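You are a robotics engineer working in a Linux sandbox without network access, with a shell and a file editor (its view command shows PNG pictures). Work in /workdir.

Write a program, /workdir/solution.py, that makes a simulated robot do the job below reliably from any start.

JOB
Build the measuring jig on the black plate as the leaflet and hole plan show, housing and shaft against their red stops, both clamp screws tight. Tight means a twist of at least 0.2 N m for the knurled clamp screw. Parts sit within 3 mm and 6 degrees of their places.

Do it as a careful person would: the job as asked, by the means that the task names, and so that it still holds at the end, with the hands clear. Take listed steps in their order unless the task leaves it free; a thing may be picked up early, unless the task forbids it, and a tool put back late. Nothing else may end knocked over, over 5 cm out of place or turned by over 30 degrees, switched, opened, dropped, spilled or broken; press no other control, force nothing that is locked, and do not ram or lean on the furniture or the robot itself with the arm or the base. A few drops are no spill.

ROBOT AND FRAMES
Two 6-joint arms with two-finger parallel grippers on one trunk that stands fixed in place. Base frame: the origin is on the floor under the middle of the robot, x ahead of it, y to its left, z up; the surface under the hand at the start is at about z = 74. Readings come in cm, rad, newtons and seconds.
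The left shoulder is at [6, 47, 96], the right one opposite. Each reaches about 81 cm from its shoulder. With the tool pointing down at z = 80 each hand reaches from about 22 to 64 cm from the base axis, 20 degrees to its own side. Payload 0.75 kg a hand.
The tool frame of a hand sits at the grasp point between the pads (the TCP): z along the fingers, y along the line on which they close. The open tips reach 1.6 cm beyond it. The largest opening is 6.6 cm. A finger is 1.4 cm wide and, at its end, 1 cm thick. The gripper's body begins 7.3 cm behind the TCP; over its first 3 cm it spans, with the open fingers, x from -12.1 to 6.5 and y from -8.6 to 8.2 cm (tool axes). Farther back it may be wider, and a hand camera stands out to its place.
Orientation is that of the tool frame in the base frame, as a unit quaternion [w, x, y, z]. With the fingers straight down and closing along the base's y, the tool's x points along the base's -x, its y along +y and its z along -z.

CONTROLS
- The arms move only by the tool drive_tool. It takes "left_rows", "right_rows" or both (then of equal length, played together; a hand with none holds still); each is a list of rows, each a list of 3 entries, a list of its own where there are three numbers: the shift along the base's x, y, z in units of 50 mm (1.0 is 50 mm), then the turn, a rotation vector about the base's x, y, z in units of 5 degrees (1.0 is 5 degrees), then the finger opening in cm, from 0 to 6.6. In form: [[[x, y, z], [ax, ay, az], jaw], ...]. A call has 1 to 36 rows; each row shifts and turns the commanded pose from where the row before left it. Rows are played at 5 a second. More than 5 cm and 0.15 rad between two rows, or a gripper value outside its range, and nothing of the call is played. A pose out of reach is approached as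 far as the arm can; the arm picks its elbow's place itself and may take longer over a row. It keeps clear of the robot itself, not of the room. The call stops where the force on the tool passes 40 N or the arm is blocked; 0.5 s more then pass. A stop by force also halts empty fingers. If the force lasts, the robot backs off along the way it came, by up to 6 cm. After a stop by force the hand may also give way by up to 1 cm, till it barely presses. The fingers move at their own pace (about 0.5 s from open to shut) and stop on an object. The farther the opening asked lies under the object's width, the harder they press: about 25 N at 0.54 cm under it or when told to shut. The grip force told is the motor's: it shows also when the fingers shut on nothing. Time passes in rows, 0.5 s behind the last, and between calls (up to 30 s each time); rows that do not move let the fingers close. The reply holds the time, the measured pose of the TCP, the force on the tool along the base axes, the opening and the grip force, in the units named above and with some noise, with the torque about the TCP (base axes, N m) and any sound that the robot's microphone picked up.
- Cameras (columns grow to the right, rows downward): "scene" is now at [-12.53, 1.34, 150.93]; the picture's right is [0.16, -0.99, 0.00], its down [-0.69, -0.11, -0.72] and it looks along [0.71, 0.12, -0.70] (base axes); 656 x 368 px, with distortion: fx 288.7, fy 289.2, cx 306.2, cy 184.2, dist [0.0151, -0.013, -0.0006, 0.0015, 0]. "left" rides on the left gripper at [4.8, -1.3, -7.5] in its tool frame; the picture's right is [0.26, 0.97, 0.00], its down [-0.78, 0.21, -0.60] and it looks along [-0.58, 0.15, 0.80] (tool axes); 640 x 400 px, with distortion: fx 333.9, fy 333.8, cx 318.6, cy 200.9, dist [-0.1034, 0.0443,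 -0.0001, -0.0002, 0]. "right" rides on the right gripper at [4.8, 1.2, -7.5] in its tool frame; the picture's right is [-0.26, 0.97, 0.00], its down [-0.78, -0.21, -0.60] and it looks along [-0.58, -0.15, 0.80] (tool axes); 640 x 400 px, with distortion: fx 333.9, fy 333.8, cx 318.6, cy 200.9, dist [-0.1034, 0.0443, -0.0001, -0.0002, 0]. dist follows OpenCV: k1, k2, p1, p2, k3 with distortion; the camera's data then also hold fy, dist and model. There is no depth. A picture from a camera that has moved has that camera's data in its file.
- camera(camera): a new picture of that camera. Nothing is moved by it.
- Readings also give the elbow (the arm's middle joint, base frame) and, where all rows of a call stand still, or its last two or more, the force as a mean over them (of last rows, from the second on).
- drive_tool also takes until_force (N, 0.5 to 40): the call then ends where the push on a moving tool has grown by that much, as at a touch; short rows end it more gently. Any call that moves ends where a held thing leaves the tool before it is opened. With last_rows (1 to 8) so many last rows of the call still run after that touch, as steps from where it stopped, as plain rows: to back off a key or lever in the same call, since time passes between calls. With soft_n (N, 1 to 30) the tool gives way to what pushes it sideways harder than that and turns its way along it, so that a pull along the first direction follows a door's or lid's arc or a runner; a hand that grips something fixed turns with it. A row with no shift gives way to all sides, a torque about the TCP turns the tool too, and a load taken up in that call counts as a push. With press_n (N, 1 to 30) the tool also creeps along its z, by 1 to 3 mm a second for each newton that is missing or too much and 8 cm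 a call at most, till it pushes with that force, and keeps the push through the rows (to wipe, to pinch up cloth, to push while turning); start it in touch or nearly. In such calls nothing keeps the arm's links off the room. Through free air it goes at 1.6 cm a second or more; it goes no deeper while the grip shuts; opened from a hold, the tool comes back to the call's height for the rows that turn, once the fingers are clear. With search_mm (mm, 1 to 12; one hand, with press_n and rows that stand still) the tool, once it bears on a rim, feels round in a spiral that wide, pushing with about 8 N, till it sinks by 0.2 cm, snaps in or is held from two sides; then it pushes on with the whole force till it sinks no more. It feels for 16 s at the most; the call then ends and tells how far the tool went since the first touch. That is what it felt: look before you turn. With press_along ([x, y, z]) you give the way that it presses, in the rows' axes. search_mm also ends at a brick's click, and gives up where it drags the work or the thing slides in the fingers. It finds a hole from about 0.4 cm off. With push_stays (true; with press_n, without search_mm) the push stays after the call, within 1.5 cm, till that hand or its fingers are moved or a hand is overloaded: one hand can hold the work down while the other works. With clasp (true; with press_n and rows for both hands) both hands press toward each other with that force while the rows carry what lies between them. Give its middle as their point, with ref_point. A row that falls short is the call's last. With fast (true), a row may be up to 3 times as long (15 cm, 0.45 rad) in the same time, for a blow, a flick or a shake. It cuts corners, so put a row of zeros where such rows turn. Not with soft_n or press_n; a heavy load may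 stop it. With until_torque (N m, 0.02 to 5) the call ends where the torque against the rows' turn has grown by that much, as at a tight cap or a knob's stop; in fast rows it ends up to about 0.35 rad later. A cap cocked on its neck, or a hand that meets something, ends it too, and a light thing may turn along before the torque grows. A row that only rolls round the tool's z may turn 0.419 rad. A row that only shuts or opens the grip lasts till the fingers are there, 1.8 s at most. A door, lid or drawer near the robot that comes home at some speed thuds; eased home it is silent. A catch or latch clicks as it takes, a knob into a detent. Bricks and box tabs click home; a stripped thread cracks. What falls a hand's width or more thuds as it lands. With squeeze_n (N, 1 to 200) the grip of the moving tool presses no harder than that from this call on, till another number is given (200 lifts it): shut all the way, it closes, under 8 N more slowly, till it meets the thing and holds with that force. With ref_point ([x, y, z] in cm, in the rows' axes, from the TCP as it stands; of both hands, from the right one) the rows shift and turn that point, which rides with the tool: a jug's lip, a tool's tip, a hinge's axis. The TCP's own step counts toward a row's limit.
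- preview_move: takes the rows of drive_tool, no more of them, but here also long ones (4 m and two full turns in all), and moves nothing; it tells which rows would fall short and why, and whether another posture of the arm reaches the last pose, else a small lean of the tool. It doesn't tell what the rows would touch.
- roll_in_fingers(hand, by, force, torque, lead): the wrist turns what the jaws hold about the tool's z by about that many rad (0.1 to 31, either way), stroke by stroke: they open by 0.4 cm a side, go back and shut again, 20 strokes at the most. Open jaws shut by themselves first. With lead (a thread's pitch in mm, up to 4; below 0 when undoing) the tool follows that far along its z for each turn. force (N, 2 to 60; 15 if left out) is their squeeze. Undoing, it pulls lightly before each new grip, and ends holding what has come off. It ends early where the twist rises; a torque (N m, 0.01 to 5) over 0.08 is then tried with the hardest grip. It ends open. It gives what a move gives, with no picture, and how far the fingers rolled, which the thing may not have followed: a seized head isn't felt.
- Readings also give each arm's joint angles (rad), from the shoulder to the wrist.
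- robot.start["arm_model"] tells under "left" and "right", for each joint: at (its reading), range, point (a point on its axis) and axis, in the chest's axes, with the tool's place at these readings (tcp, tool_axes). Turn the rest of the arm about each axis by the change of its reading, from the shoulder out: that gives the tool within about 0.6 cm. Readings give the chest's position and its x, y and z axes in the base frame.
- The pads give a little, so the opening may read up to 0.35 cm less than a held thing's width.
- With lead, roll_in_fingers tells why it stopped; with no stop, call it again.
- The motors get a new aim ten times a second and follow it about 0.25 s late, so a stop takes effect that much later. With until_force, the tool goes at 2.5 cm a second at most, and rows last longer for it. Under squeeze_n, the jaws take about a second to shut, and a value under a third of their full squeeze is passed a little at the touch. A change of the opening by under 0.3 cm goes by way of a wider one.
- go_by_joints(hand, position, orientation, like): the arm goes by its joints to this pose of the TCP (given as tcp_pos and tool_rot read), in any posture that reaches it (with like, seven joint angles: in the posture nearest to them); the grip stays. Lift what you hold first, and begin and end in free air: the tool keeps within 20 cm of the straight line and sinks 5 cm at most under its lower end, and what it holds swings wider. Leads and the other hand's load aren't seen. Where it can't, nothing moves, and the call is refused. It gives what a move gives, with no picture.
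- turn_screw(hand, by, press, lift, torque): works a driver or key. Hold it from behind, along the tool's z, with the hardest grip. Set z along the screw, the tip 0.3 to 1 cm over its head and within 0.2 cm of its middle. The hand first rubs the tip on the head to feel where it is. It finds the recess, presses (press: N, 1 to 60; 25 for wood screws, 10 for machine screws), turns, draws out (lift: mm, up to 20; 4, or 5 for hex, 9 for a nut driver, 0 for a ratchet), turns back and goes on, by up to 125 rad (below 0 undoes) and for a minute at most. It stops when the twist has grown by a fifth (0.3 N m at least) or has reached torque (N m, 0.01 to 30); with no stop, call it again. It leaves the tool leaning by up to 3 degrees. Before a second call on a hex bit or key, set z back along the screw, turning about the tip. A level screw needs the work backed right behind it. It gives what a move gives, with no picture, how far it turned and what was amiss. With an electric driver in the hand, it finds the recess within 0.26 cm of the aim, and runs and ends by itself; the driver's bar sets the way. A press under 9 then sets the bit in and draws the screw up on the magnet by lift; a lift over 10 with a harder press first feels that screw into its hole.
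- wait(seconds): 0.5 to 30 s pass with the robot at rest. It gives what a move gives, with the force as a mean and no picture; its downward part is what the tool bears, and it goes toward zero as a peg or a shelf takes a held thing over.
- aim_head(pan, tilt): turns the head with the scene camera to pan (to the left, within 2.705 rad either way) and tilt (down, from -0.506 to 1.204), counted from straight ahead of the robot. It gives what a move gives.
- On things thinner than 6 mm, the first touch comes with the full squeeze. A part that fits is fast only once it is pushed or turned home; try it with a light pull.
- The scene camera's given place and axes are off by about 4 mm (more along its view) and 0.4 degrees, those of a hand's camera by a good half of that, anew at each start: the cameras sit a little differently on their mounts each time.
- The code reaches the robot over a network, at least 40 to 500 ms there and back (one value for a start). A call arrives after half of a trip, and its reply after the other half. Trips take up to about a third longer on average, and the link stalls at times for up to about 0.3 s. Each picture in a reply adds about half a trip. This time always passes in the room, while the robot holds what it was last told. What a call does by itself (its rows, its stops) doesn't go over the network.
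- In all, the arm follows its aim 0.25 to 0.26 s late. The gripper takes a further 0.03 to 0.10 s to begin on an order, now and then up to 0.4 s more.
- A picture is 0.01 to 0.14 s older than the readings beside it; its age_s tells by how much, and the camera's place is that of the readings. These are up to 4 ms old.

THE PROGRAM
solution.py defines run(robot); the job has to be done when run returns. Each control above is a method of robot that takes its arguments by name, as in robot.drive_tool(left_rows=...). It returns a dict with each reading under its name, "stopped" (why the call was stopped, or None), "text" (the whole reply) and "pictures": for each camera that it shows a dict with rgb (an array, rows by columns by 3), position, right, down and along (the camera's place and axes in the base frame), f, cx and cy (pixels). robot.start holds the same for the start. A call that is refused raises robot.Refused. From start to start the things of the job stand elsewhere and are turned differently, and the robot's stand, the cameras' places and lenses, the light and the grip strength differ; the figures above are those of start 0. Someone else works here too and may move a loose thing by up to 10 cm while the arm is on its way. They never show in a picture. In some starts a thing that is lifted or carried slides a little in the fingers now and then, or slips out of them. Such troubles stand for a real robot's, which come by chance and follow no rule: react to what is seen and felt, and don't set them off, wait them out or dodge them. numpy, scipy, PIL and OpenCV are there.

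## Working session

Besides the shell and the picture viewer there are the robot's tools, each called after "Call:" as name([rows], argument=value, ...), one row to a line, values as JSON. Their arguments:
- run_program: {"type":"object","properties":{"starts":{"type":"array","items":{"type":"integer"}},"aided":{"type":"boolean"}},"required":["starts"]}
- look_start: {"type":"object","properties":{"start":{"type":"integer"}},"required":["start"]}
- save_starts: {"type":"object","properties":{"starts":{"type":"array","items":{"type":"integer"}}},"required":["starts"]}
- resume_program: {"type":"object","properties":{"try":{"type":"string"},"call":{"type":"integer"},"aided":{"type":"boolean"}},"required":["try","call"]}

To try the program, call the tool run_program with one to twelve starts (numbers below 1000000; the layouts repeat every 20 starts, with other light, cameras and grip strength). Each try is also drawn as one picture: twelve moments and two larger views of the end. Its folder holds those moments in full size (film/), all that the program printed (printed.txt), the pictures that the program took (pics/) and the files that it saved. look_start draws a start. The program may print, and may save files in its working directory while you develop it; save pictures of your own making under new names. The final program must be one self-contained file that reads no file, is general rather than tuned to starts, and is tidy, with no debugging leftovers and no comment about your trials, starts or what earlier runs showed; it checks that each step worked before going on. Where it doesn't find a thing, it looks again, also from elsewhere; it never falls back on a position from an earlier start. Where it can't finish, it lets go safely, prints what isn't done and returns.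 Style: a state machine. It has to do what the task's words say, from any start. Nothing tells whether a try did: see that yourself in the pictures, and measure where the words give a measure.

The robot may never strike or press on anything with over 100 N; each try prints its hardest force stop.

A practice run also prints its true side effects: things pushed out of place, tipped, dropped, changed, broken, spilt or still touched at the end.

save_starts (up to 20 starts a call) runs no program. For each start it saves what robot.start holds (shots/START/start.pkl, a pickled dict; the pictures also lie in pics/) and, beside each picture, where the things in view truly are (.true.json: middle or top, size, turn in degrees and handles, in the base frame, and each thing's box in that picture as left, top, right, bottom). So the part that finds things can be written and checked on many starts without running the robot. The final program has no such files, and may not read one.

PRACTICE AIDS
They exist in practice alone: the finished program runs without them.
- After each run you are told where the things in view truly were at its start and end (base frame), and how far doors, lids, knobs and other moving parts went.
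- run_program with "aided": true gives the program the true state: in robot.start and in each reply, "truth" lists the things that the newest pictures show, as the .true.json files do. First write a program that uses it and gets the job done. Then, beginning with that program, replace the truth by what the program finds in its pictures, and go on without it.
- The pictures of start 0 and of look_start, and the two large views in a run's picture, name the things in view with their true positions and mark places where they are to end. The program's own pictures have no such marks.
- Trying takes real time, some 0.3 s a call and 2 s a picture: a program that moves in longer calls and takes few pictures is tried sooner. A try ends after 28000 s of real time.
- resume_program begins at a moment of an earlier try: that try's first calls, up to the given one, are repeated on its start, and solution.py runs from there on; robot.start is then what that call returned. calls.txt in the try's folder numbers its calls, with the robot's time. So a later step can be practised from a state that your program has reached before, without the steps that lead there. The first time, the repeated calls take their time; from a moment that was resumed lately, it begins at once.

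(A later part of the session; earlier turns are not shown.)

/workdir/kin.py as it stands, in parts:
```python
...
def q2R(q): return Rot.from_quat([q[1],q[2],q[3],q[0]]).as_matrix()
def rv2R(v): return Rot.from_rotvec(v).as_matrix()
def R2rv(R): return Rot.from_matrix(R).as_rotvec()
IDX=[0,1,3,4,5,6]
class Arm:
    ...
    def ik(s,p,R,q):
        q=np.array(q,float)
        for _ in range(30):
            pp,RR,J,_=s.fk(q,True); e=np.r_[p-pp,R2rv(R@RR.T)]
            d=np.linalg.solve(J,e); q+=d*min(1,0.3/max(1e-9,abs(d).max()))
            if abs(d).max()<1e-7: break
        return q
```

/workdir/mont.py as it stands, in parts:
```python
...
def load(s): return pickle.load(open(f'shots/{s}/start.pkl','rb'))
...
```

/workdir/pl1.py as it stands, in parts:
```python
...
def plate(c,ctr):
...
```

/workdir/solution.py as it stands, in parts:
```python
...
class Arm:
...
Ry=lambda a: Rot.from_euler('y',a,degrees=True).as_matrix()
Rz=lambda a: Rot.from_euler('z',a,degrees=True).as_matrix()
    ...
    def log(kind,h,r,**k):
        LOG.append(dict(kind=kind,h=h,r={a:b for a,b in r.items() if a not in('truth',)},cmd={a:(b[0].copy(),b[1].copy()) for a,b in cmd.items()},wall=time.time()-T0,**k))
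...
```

View /workdir/v/a.png

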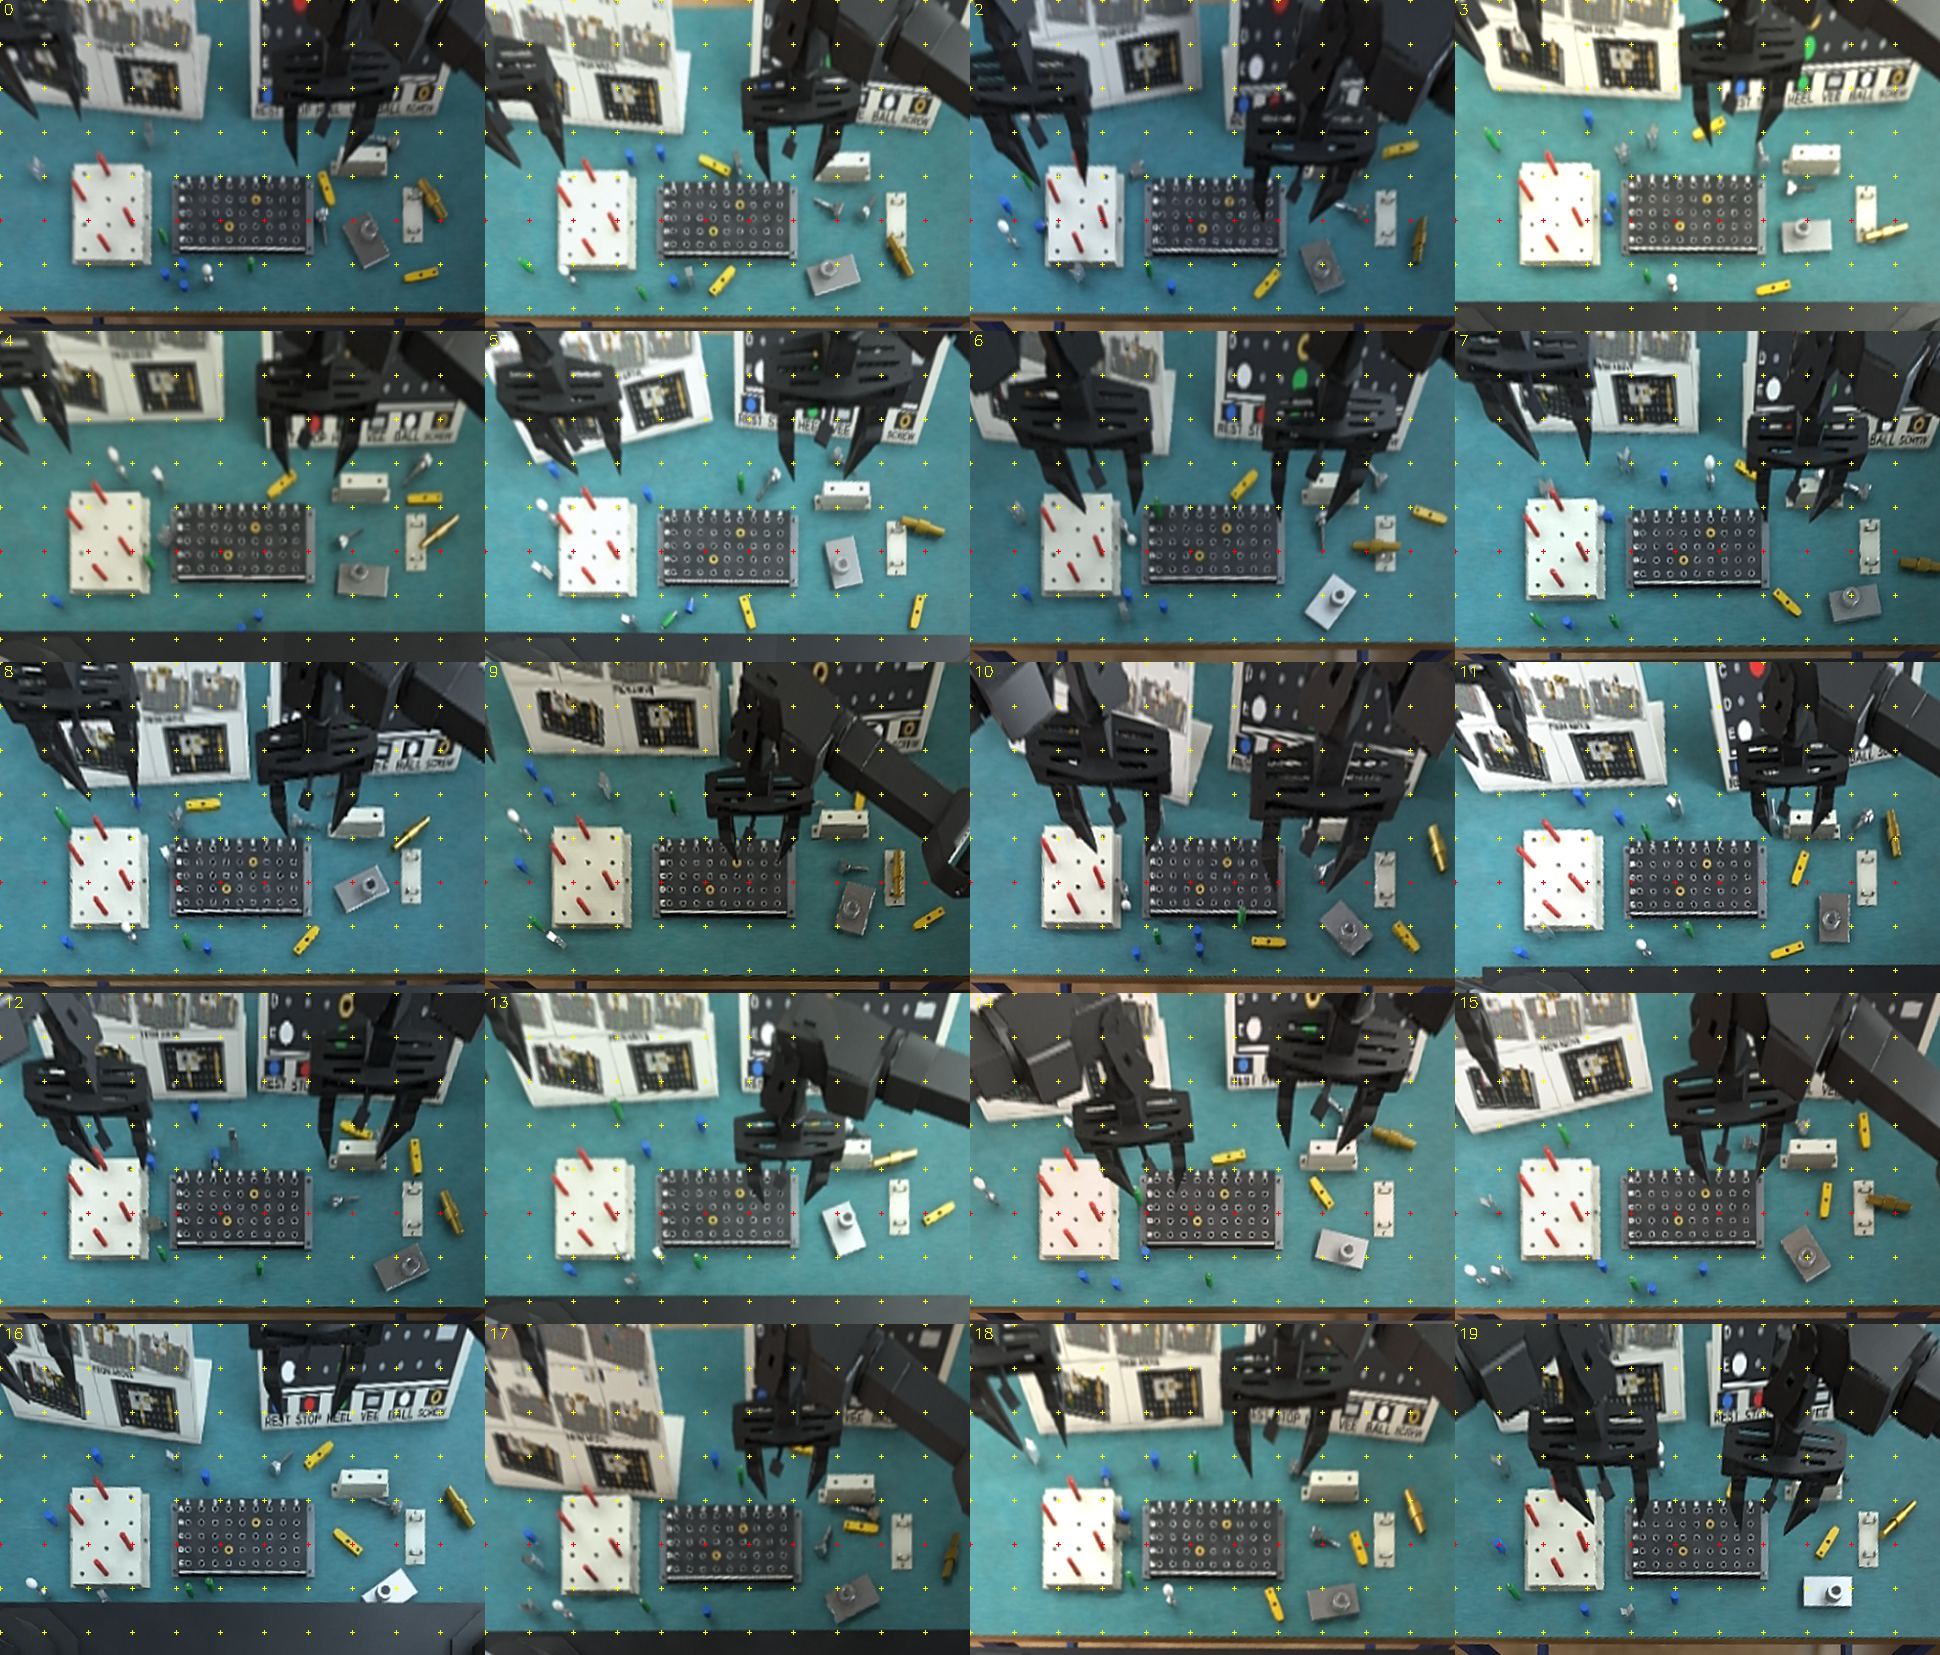

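```bash
cd /workdir
cat > fr3.py <<'E'
from kin import *
from scipy.optimize import least_squares
Rx=lambda a:rv2R([a,0,0]);Ry=lambda a:rv2R([0,a,0]);Rz=lambda a:rv2R([0,0,a])
FIX=np.array([[0,0,1],[0,1,0],[-1,0,0.]])
def fk(q,s,P=(6,47,96,30.594,.1974,30,19.97)):
    B=Rz(s*q[0]); F=B@Ry(q[1]+q[2]-np.pi/2); R=F@Rx(s*q[3])@Ry(q[4])@Rx(s*q[5])@FIX
    e=np.array([P[0],-s*P[1],P[2]])+B@Ry(q[1]+P[4])@[0,0,P[3]]
    return e+F[:,0]*P[5]+R[:,2]*P[6],R
D=[]
for f in ('005_start1','005_start8','004_start0'):
  for e in pickle.load(open(f'runs/{f}/log.pkl','rb')):
    if e['kind']=='move':
        for h,s in(('left',-1),('right',1)):
            if h in e['h']: D.append((np.array(e['r'][h+'_joint angles'])[IDX],s,np.array(e['r'][h+'_tcp_pos']),q2R(e['r'][h+'_tool_rot']),e['r']['chest position']))
r=least_squares(lambda P:np.ravel([fk(q,s,P)[0]-p for q,s,p,R,c in D]),[6,47,96,30.594,.1974,30,19.97]); print(r.x.round(4),r.fun.reshape(-1,3).std(0))
E=np.array([R2rv(R.T@fk(q,s)[1]) for q,s,p,R,c in D]); print(E.mean(0)*1000,E.std(0)*1000,np.std([d[4] for d in D],0))
for st,h in ((15,'left'),(15,'right'),(8,'left'),(8,'right')):
    L=pickle.load(open(f'runs/005_start{st}/log.pkl','rb')); A=Arm(L[0]['r'],h); rows=[]
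    for e in L[2:]:
        if e['kind']=='move' and len(e['h'])==1: break
        r=e['r']; q=np.array(r[h+'_joint angles'])[IDX]; qc=A.ik(*e['cmd'][h],q); _,_,J,P=A.fk(qc,True)
        rows.append((q,qc,np.linalg.inv(J),J,np.array(r[h+'_ft_force']),np.array(r[h+'_moment']),r['clock'],e['kind']=='wait'))
    Q,QC,JI,J,F,M,T,W=map(np.array,zip(*rows)); dq=np.diff(Q,axis=0); mv=(abs(dq)>.006)&~W[1:,None]&(abs(dq).max(1)<.15)[:,None]
    def U(x): return (QC+JI@x[:6]-Q)[1:]
    f=lambda x:((U(x)-x[6:12]*np.sign(dq)-x[12:18])*1000)[mv]
    r=least_squares(f,np.zeros(18)); x=r.x; res=(U(x)-x[6:12]*np.sign(dq)-x[12:18])*1000
    print(st,h,'dp',x[:3],'dR',x[3:6]*1000,'R0',R2rv(np.diag([-1.,1,-1])@q2R(L[0]['r'][h+'_tool_rot']).T)*1000,'\n  d',x[6:12]*1000,'sag',x[12:]*1000,'res',np.array([res[mv[:,j],j].std() for j in range(6)]))
    u=U(x)-x[12:18]; w=W[1:]; print('  creep/s',(dq[w]*u[w]).sum(0)/(u[w]**2*np.diff(T)[w,None]).sum(0))
    tau=np.einsum('nij,ni->nj',J[:,:3],F)/100+np.einsum('nij,ni->nj',J[:,3:],M)
    co=np.linalg.lstsq(np.c_[u,np.ones(len(u))],tau[1:],rcond=None)[0]; print('  K rows tau0..2',co[:6,:3].T.round(0).tolist(),(np.c_[u,np.ones(len(u))]@co-tau[1:]).std(0))
E
python3 fr3.py
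```

```text
[ 6.003 47.001 95.998 30.585  0.196 30.008 19.969] [0.027 0.027 0.031]
[0.045 0.767 0.09 ] [1.051 1.156 1.379] [0.    0.004 0.01 ]
15 left dp [-0.148 -0.08   1.023] dR [ -0.187  -6.903 -24.971] R0 [-6. -8.  2.] 
  d [ 1.149 18.383  9.068  2.326  2.182  1.801] sag [  3.944 -21.073 -19.017  -2.998  25.363 -17.303] res [2.613 6.03  3.859 3.377 3.978 4.102]
  creep/s [ 0.063  0.024  0.115  0.008 -0.02  -0.007]
  K rows tau0..2 [[-37.0, 3.0, -5.0, -6.0, -8.0, 7.0], [22.0, -31.0, -86.0, 24.0, -30.0, 4.0], [23.0, 48.0, -199.0, -3.0, -119.0, 0.0]] [0.269 0.481 0.765 0.105 0.367 0.029]
15 right dp [ 0.046 -0.274  1.61 ] dR [-12.574  -2.532  25.279] R0 [10. -6. -4.] 
  d [ 2.289 15.833  7.097  1.64   2.343  2.35 ] sag [  7.097 -11.798 -31.952 -29.362  40.255  -0.745] res [1.711 8.102 4.499 4.337 5.858 4.79 ]
  creep/s [0.053 0.02  0.074 0.016 0.017 0.014]
  K rows tau0..2 [[-53.0, 4.0, -10.0, -11.0, -7.0, 3.0], [20.0, -28.0, -93.0, 36.0, -35.0, 17.0], [-11.0, 43.0, -197.0, -7.0, -117.0, 9.0]] [0.228 0.435 0.791 0.104 0.4   0.029]
8 left dp [-0.245 -0.247  1.186] dR [  0.09   -3.383 -29.5  ] R0 [-6. -8.  2.] 
  d [ 3.18  17.455  6.586  1.803  3.432  2.555] sag [ 10.78  -21.092 -18.62   -6.689  29.361 -13.753] res [3.131 7.025 4.857 4.358 5.115 5.1  ]
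  creep/s [ 0.035  0.022  0.062 -0.002  0.008  0.002]
  K rows tau0..2 [[-31.0, 3.0, -5.0, 0.0, -1.0, 9.0], [27.0, -34.0, -72.0, 26.0, -25.0, 12.0], [2.0, 37.0, -167.0, -5.0, -109.0, 10.0]] [0.237 0.483 0.854 0.115 0.39  0.031]
8 right dp [-0.223 -0.076  1.597] dR [-13.     -4.515  36.442] R0 [10. -8. -2.] 
  d [ 1.675 15.147  7.953  2.412  2.438  1.736] sag [  8.129 -20.449 -23.661 -26.545  43.275 -12.344] res [2.622 6.408 4.967 4.174 5.377 4.099]
  creep/s [0.024 0.03  0.053 0.014 0.004 0.011]
  K rows tau0..2 [[-16.0, -1.0, -7.0, -4.0, -5.0, 1.0], [-15.0, -27.0, -79.0, 8.0, -32.0, 18.0], [21.0, 54.0, -156.0, -29.0, -95.0, 11.0]] [0.234 0.452 0.858 0.108 0.448 0.03 ]
```

```bash
cd /workdir; ls; cat kin.py calib.py pl0.py pl1.py show.py
```

```text
C1.pkl
C5.pkl
C6.pkl
cal.pkl
cal.py
calib.py
fr.py
fr2.py
fr3.py
kin.py
mont.py
pics
pl0.py
pl1.py
runs
shots
show.py
solution.py
start0
v
import numpy as np, pickle
from scipy.spatial.transform import Rotation as Rot
np.set_printoptions(precision=3,suppress=True,linewidth=200)
def q2R(q): return Rot.from_quat([q[1],q[2],q[3],q[0]]).as_matrix()
def rv2R(v): return Rot.from_rotvec(v).as_matrix()
def R2rv(R): return Rot.from_matrix(R).as_rotvec()
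IDX=[0,1,3,4,5,6]
class Arm:
    def __init__(s,start,h):
        m=start['arm_model'][h]; c=np.array(start['chest position'])
        s.at=np.array(m['at'])[IDX]; s.pt=np.array(m['point'])[IDX]+c
        s.ax=np.array(m['axis'])[IDX]; s.ax/=np.linalg.norm(s.ax,axis=1)[:,None]
        s.p0=np.array(m['tcp'])+c; s.R0=Rot.from_matrix(np.array(m['tool_axes']).T).as_matrix()
    def fk(s,q,jac=False):
        R=np.eye(3); t=np.zeros(3); A=[];P=[]
        for i in range(6):
            A.append(R@s.ax[i]); P.append(R@s.pt[i]+t)
            Ri=rv2R(s.ax[i]*(q[i]-s.at[i])); t=t+R@(s.pt[i]-Ri@s.pt[i]); R=R@Ri
        p=R@s.p0+t; Rt=R@s.R0
        if not jac: return p,Rt
        A=np.array(A);P=np.array(P)
        return p,Rt,np.vstack([np.cross(A,p-P).T,A.T]),P
    def ik(s,p,R,q):
        q=np.array(q,float)
        for _ in range(30):
            pp,RR,J,_=s.fk(q,True); e=np.r_[p-pp,R2rv(R@RR.T)]
            d=np.linalg.solve(J,e); q+=d*min(1,0.3/max(1e-9,abs(d).max()))
            if abs(d).max()<1e-7: break
        return q
from pl1 import *
def grav(P,J,p):
    A=J[3:].T; pts=[((P[1]+P[2])/2,.8,1),((P[2]+P[4])/2,.75,2),((P[4]+p)/2,.8,5)]
    tau=np.zeros(6)
    for x,m,last in pts:
        for j in range(last+1): tau[j]+=A[j]@np.cross((x-P[j])/100,[0,0,-9.81*m])
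    return tau
def mount(h):
    s=1 if h=='right' else -1
    C=np.array([[-s*0.2557,-0.776,-0.5767],[0.9667,-s*0.2054,-s*0.1524],[0,-0.5964,0.8027]])
    return Rot.from_matrix(C).as_matrix(),np.array([4.8,s*1.28,-7.5])
class Cal:
        s.L=L=pickle.load(open(path,'rb')); st=L[0]['r']; s.A={h:Arm(st,h) for h in('left','right')}
        s.truth=L[0]['truth']; pin=[t for t in s.truth if 'stop' in t['name']][0]['centre']; s.ctr=ctr=np.array([pin[0]+8.4,pin[1]-30,75.9])
        obs=[]
        for e in L:
            if e['kind']=='pic' and (e['tag']=='plate' or isinstance(e['tag'],dict)):
                o=plate(e['r']['pictures'][e['h']],ctr)
                if o and len(o[2])>11 and np.abs(o[4]).max()<.4 and np.linalg.norm(o[1]+ctr-e['r']['pictures'][e['h']]['position'])<2.2: obs.append((e['h'],s.qof(e),o[0],o[1]))
        def f(x):
            s.x=x; e=[]
            for h,q,R,t in obs:
                Rc,tc=s.cam(h,q); e+=list(tc-ctr-[0,0,x[-1]]-t)+list(20*R2rv(Rc@R.T))
            return np.r_[e,x[:-1]/np.tile(np.r_[[.04]*6,[.15]*3,[.004]*3,[.007]*6],2)*.04,x[-1]/.2*.04]
        r=least_squares(f,np.zeros(37)); f(r.x); e=r.fun[:-37].reshape(-1,6)
        print(path,len(obs),e.std(0),'platez',75.9+r.x[-1]); s.ctr[2]+=r.x[-1]
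    def qof(s,e):
        h=e['h']; c=e['r']['pictures'][h]; Cm,tm=mount(h); R=Rot.from_matrix(np.array([c['right'],c['down'],c['along']]).T@Cm.T).as_matrix()
        return s.A[h].ik(c['position']-R@tm,R,np.array(e['state'][h+'_joint angles'])[IDX])
    def tool(s,h,q):
        y=s.x[18*(h=='right'):][:18]; p,R,J,P=s.A[h].fk(q,True)
        p,R=s.A[h].fk(q+y[:6]+y[12:]*grav(P,J,p)); return R,p
    def cam(s,h,q):
        y=s.x[18*(h=='right'):][:18]; R,p=s.tool(h,q); Cm,tm=mount(h)
        return R@rv2R(y[9:12])@Cm,p+R@(tm+y[6:9])
def rect(c,Rc,tc,o,u,v,ur,vr,ppc=40,gamma=1,grid=True,step=1):
    U,V=np.meshgrid(np.arange(ur[0]*ppc,ur[1]*ppc)/ppc,np.arange(vr[0]*ppc,vr[1]*ppc)/ppc)
    m=proj(c,Rc,tc,o+U.reshape(-1,1)*u+V.reshape(-1,1)*v).astype(np.float32).reshape(*U.shape,2)
    im=cv2.remap(c['rgb'],m[...,0],m[...,1],cv2.INTER_CUBIC); im=(255*(im/255.)**gamma).astype(np.uint8)
    if grid:
        for a in np.arange(np.ceil(ur[0]),ur[1],step):
            for b in np.arange(np.ceil(vr[0]),vr[1],step):
                cv2.drawMarker(im,(int((a-ur[0])*ppc),int((b-vr[0])*ppc)),(255,0,0) if a==0 or b==0 else (255,255,0) if a%5==0 or b%5==0 else (0,255,0),cv2.MARKER_CROSS,5)
    return im
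from kin import *
import cv2
def K(c): return np.array([[c['f'],0,c['cx']],[0,c['fy'],c['cy']],[0,0,1.]])
def blobs(c):
    g=cv2.cvtColor(c['rgb'],cv2.COLOR_RGB2GRAY).astype(np.float32)
    bg=cv2.medianBlur(g.astype(np.uint8),31).astype(np.float32)
    m=((g>bg*1.25+12)).astype(np.uint8)
    cs,hi=cv2.findContours(m,cv2.RETR_CCOMP,cv2.CHAIN_APPROX_NONE); out=[]
    for k,cn in enumerate(cs):
        if hi[0][k][3]<0 or len(cn)<10: continue
        o=cs[hi[0][k][3]]
        e=cv2.fitEllipse(o); ei=cv2.fitEllipse(cn)
        if abs(cv2.contourArea(o)/(np.pi*e[1][0]*e[1][1]/4+1e-6)-1)>0.08 or np.hypot(e[0][0]-ei[0][0],e[0][1]-ei[0][1])>2 or e[1][1]>60: continue
        px=c['rgb'][o[:,0,1],o[:,0,0]].mean(0)
        out.append((e[0][0],e[0][1],e[1][1],px[0]>px[2]*1.3))
    return np.array(out)
def backproj(c,uv,z):
    n=cv2.undistortPoints(np.asarray(uv,float).reshape(-1,1,2),K(c),c['dist']).reshape(-1,2)
    d=np.c_[n,np.ones(len(n))]@np.array([c['right'],c['down'],c['along']])
    return c['position']+d*((z-c['position'][2])/d[:,2])[:,None]
if __name__=='__main__':
    L=pickle.load(open('runs/004_start0/log.pkl','rb'))
    P=[e['r']['pictures'][e['h']] for e in L if e['kind']=='pic']
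    for i in (0,8,15):
        b=blobs(P[i]); w=backproj(P[i],b[:,:2],75.6)
        d=np.linalg.norm(w[:,None]-w[None],axis=2); d[d==0]=99
        print(len(b),w[b[:,3]>0],np.median(d.min(1)))
    a=P[3]['rgb'][::-1,::-1,::-1][20:200,300:600]; b=P[18]['rgb'][::-1,::-1,::-1][220:400,0:300]
    c=P[18]['rgb'][::-1,::-1,::-1][220:400,340:640]; d=P[8]['rgb'][::-1,::-1,::-1][220:400,300:600]
    cv2.imwrite('v/a.png',cv2.resize(np.vstack([np.hstack([a,b]),np.hstack([c,d])]),None,fx=3,fy=3,interpolation=cv2.INTER_CUBIC))
from pl0 import *
from scipy.optimize import least_squares
HOLES=np.array([[(2-r)*3,(4-c)*3,0.] for r in range(5) for c in range(9)])
BR=[14,30]
def proj(c,R,t,X):
    Y=(X-t)@R; x=Y[:,0]/Y[:,2]; y=Y[:,1]/Y[:,2]; r2=x*x+y*y; k1,k2,p1,p2,k3=c['dist']
    s=1+k1*r2+k2*r2*r2+k3*r2**3
    return np.c_[(x*s+2*p1*x*y+p2*(r2+2*x*x))*c['f']+c['cx'],(y*s+p1*(r2+2*y*y)+2*p2*x*y)*c['fy']+c['cy']]
def pnp(c,R,t,X,uv):
    f=lambda x:(proj(c,rv2R(x[:3])@R,t+x[3:],X)-uv).ravel()
    s=least_squares(f,np.zeros(6),loss='soft_l1',f_scale=0.3)
    return rv2R(s.x[:3])@R,t+s.x[3:],s.fun.reshape(-1,2)
G=np.arange(-36,37)*0.025; GX,GY=np.meshgrid(G,G)
def templ(ri,ro,n=28):
    g=np.arange(-n,n+1)*0.025; r=np.hypot(*np.meshgrid(g,g))
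    return cv2.GaussianBlur(np.where(r<ri,0.,np.where(r<ro,1,0.25)).astype(np.float32),(0,0),2.0)
TW=templ(.48,.64); THR=0.7
def rings(c,R,t):
    g=cv2.cvtColor(c['rgb'],cv2.COLOR_RGB2GRAY).astype(np.float32)
    ids=[];uv=[];pat=[]
    for i,hh in enumerate(HOLES):
        if i in BR: continue
        m=proj(c,R,t,hh+np.c_[GX.ravel(),GY.ravel(),0*GX.ravel()]).astype(np.float32).reshape(73,73,2)
        if m[...,0].min()<0 or m[...,1].min()<0 or m[...,0].max()>639 or m[...,1].max()>399: continue
        p=cv2.remap(g,m[...,0],m[...,1],cv2.INTER_LINEAR)
        s=cv2.matchTemplate(p,TW,cv2.TM_CCOEFF_NORMED); a,b=np.unravel_index(s.argmax(),s.shape)
        if s[a,b]<THR or min(a,b)==0 or max(a,b)==16: continue
        da=(s[a-1,b]-s[a+1,b])/(2*(s[a-1,b]-2*s[a,b]+s[a+1,b])); db=(s[a,b-1]-s[a,b+1])/(2*(s[a,b-1]-2*s[a,b]+s[a,b+1]))
        ids.append(i); uv.append(proj(c,R,t,(hh+[(b+db-8)*.025,(a+da-8)*.025,0])[None])[0]); pat.append(p)
    return np.array(ids),np.array(uv),pat
def plate(c,ctr):
    b=blobs(c)
    if len(b)<8: return None
    w=backproj(c,b[:,:2],75.8)
    R0=np.array([c['right'],c['down'],c['along']]).T; t0=c['position']-ctr
    best=None
    for k in np.where(b[:,3]>0)[0]:
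      for j in BR:
        off=w[k]-ctr-HOLES[j]
        if np.linalg.norm(off)>4: continue
        R,t=R0,t0-off
        for rad in (5,8,12,30):
            cc=dict(c,position=t+ctr,right=R[:,0],down=R[:,1],along=R[:,2])
            ww=backproj(cc,b[:,:2],75.8)-ctr
            d=np.linalg.norm(ww[:,None]-HOLES[None],axis=2); ok=(d.min(1)<0.8)&(np.linalg.norm(ww-HOLES[j],axis=1)<rad)
            if ok.sum()>=6: R,t,e=pnp(c,R,t,HOLES[d.argmin(1)[ok]],b[ok,:2])
        if best is None or ok.sum()>best[0]: best=(ok.sum(),R,t)
    if best is None: return None
    _,R,t=best
    for _ in range(2):
        ids,uv,pat=rings(c,R,t)
        if len(ids)<6: return None
        R,t,e=pnp(c,R,t,HOLES[ids],uv)
    return R,t,ids,uv,e,pat
if __name__=='__main__':
  D={}
  for s in (0,20,40,15):
    L=pickle.load(open(f'runs/004_start{s}/log.pkl','rb'))
    ctr=np.array([46,4,75.8]); D[s]=[]
    for e in L:
        if e['kind']!='pic': continue
        c=e['r']['pictures'][e['h']]; o=plate(c,ctr)
        if o is None: print('none'); continue
        R,t,ids,uv,res,pat=o
        R0=np.array([c['right'],c['down'],c['along']]).T
        D[s].append(dict(h=e['h'],R=R,t=t,c=c,state=e['state'],ids=ids,uv=uv,start=L[0]['r']))
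        if s in(0,20): print(s,e['h'][0],len(ids),'rms %.2f'%np.sqrt((res**2).mean()),np.degrees(R2rv(R@R0.T)).round(2),(c['position']-t).round(2))
    m=np.mean(pat,0); r=np.hypot(GX,GY); print([int(m[(r>a)&(r<=a+.04)].mean()) for a in np.arange(0.2,0.8,.04)])
  pickle.dump(D,open('cal.pkl','wb'))
import cv2,numpy as np
def sheet(ims,cols,name='v/a.png',scale=1,labels=None):
    out=[]
    for i,im in enumerate(ims):
        im=cv2.resize(np.ascontiguousarray(im[...,::-1]),None,fx=scale,fy=scale,interpolation=cv2.INTER_CUBIC if scale>=1 else cv2.INTER_AREA)
        cv2.putText(im,str(labels[i] if labels else i),(3,14),0,.5,(0,255,255),1); out.append(im)
    while len(out)%cols: out.append(np.zeros_like(out[0]))
    cv2.imwrite(name,np.vstack([np.hstack(out[i:i+cols]) for i in range(0,len(out),cols)]))
```

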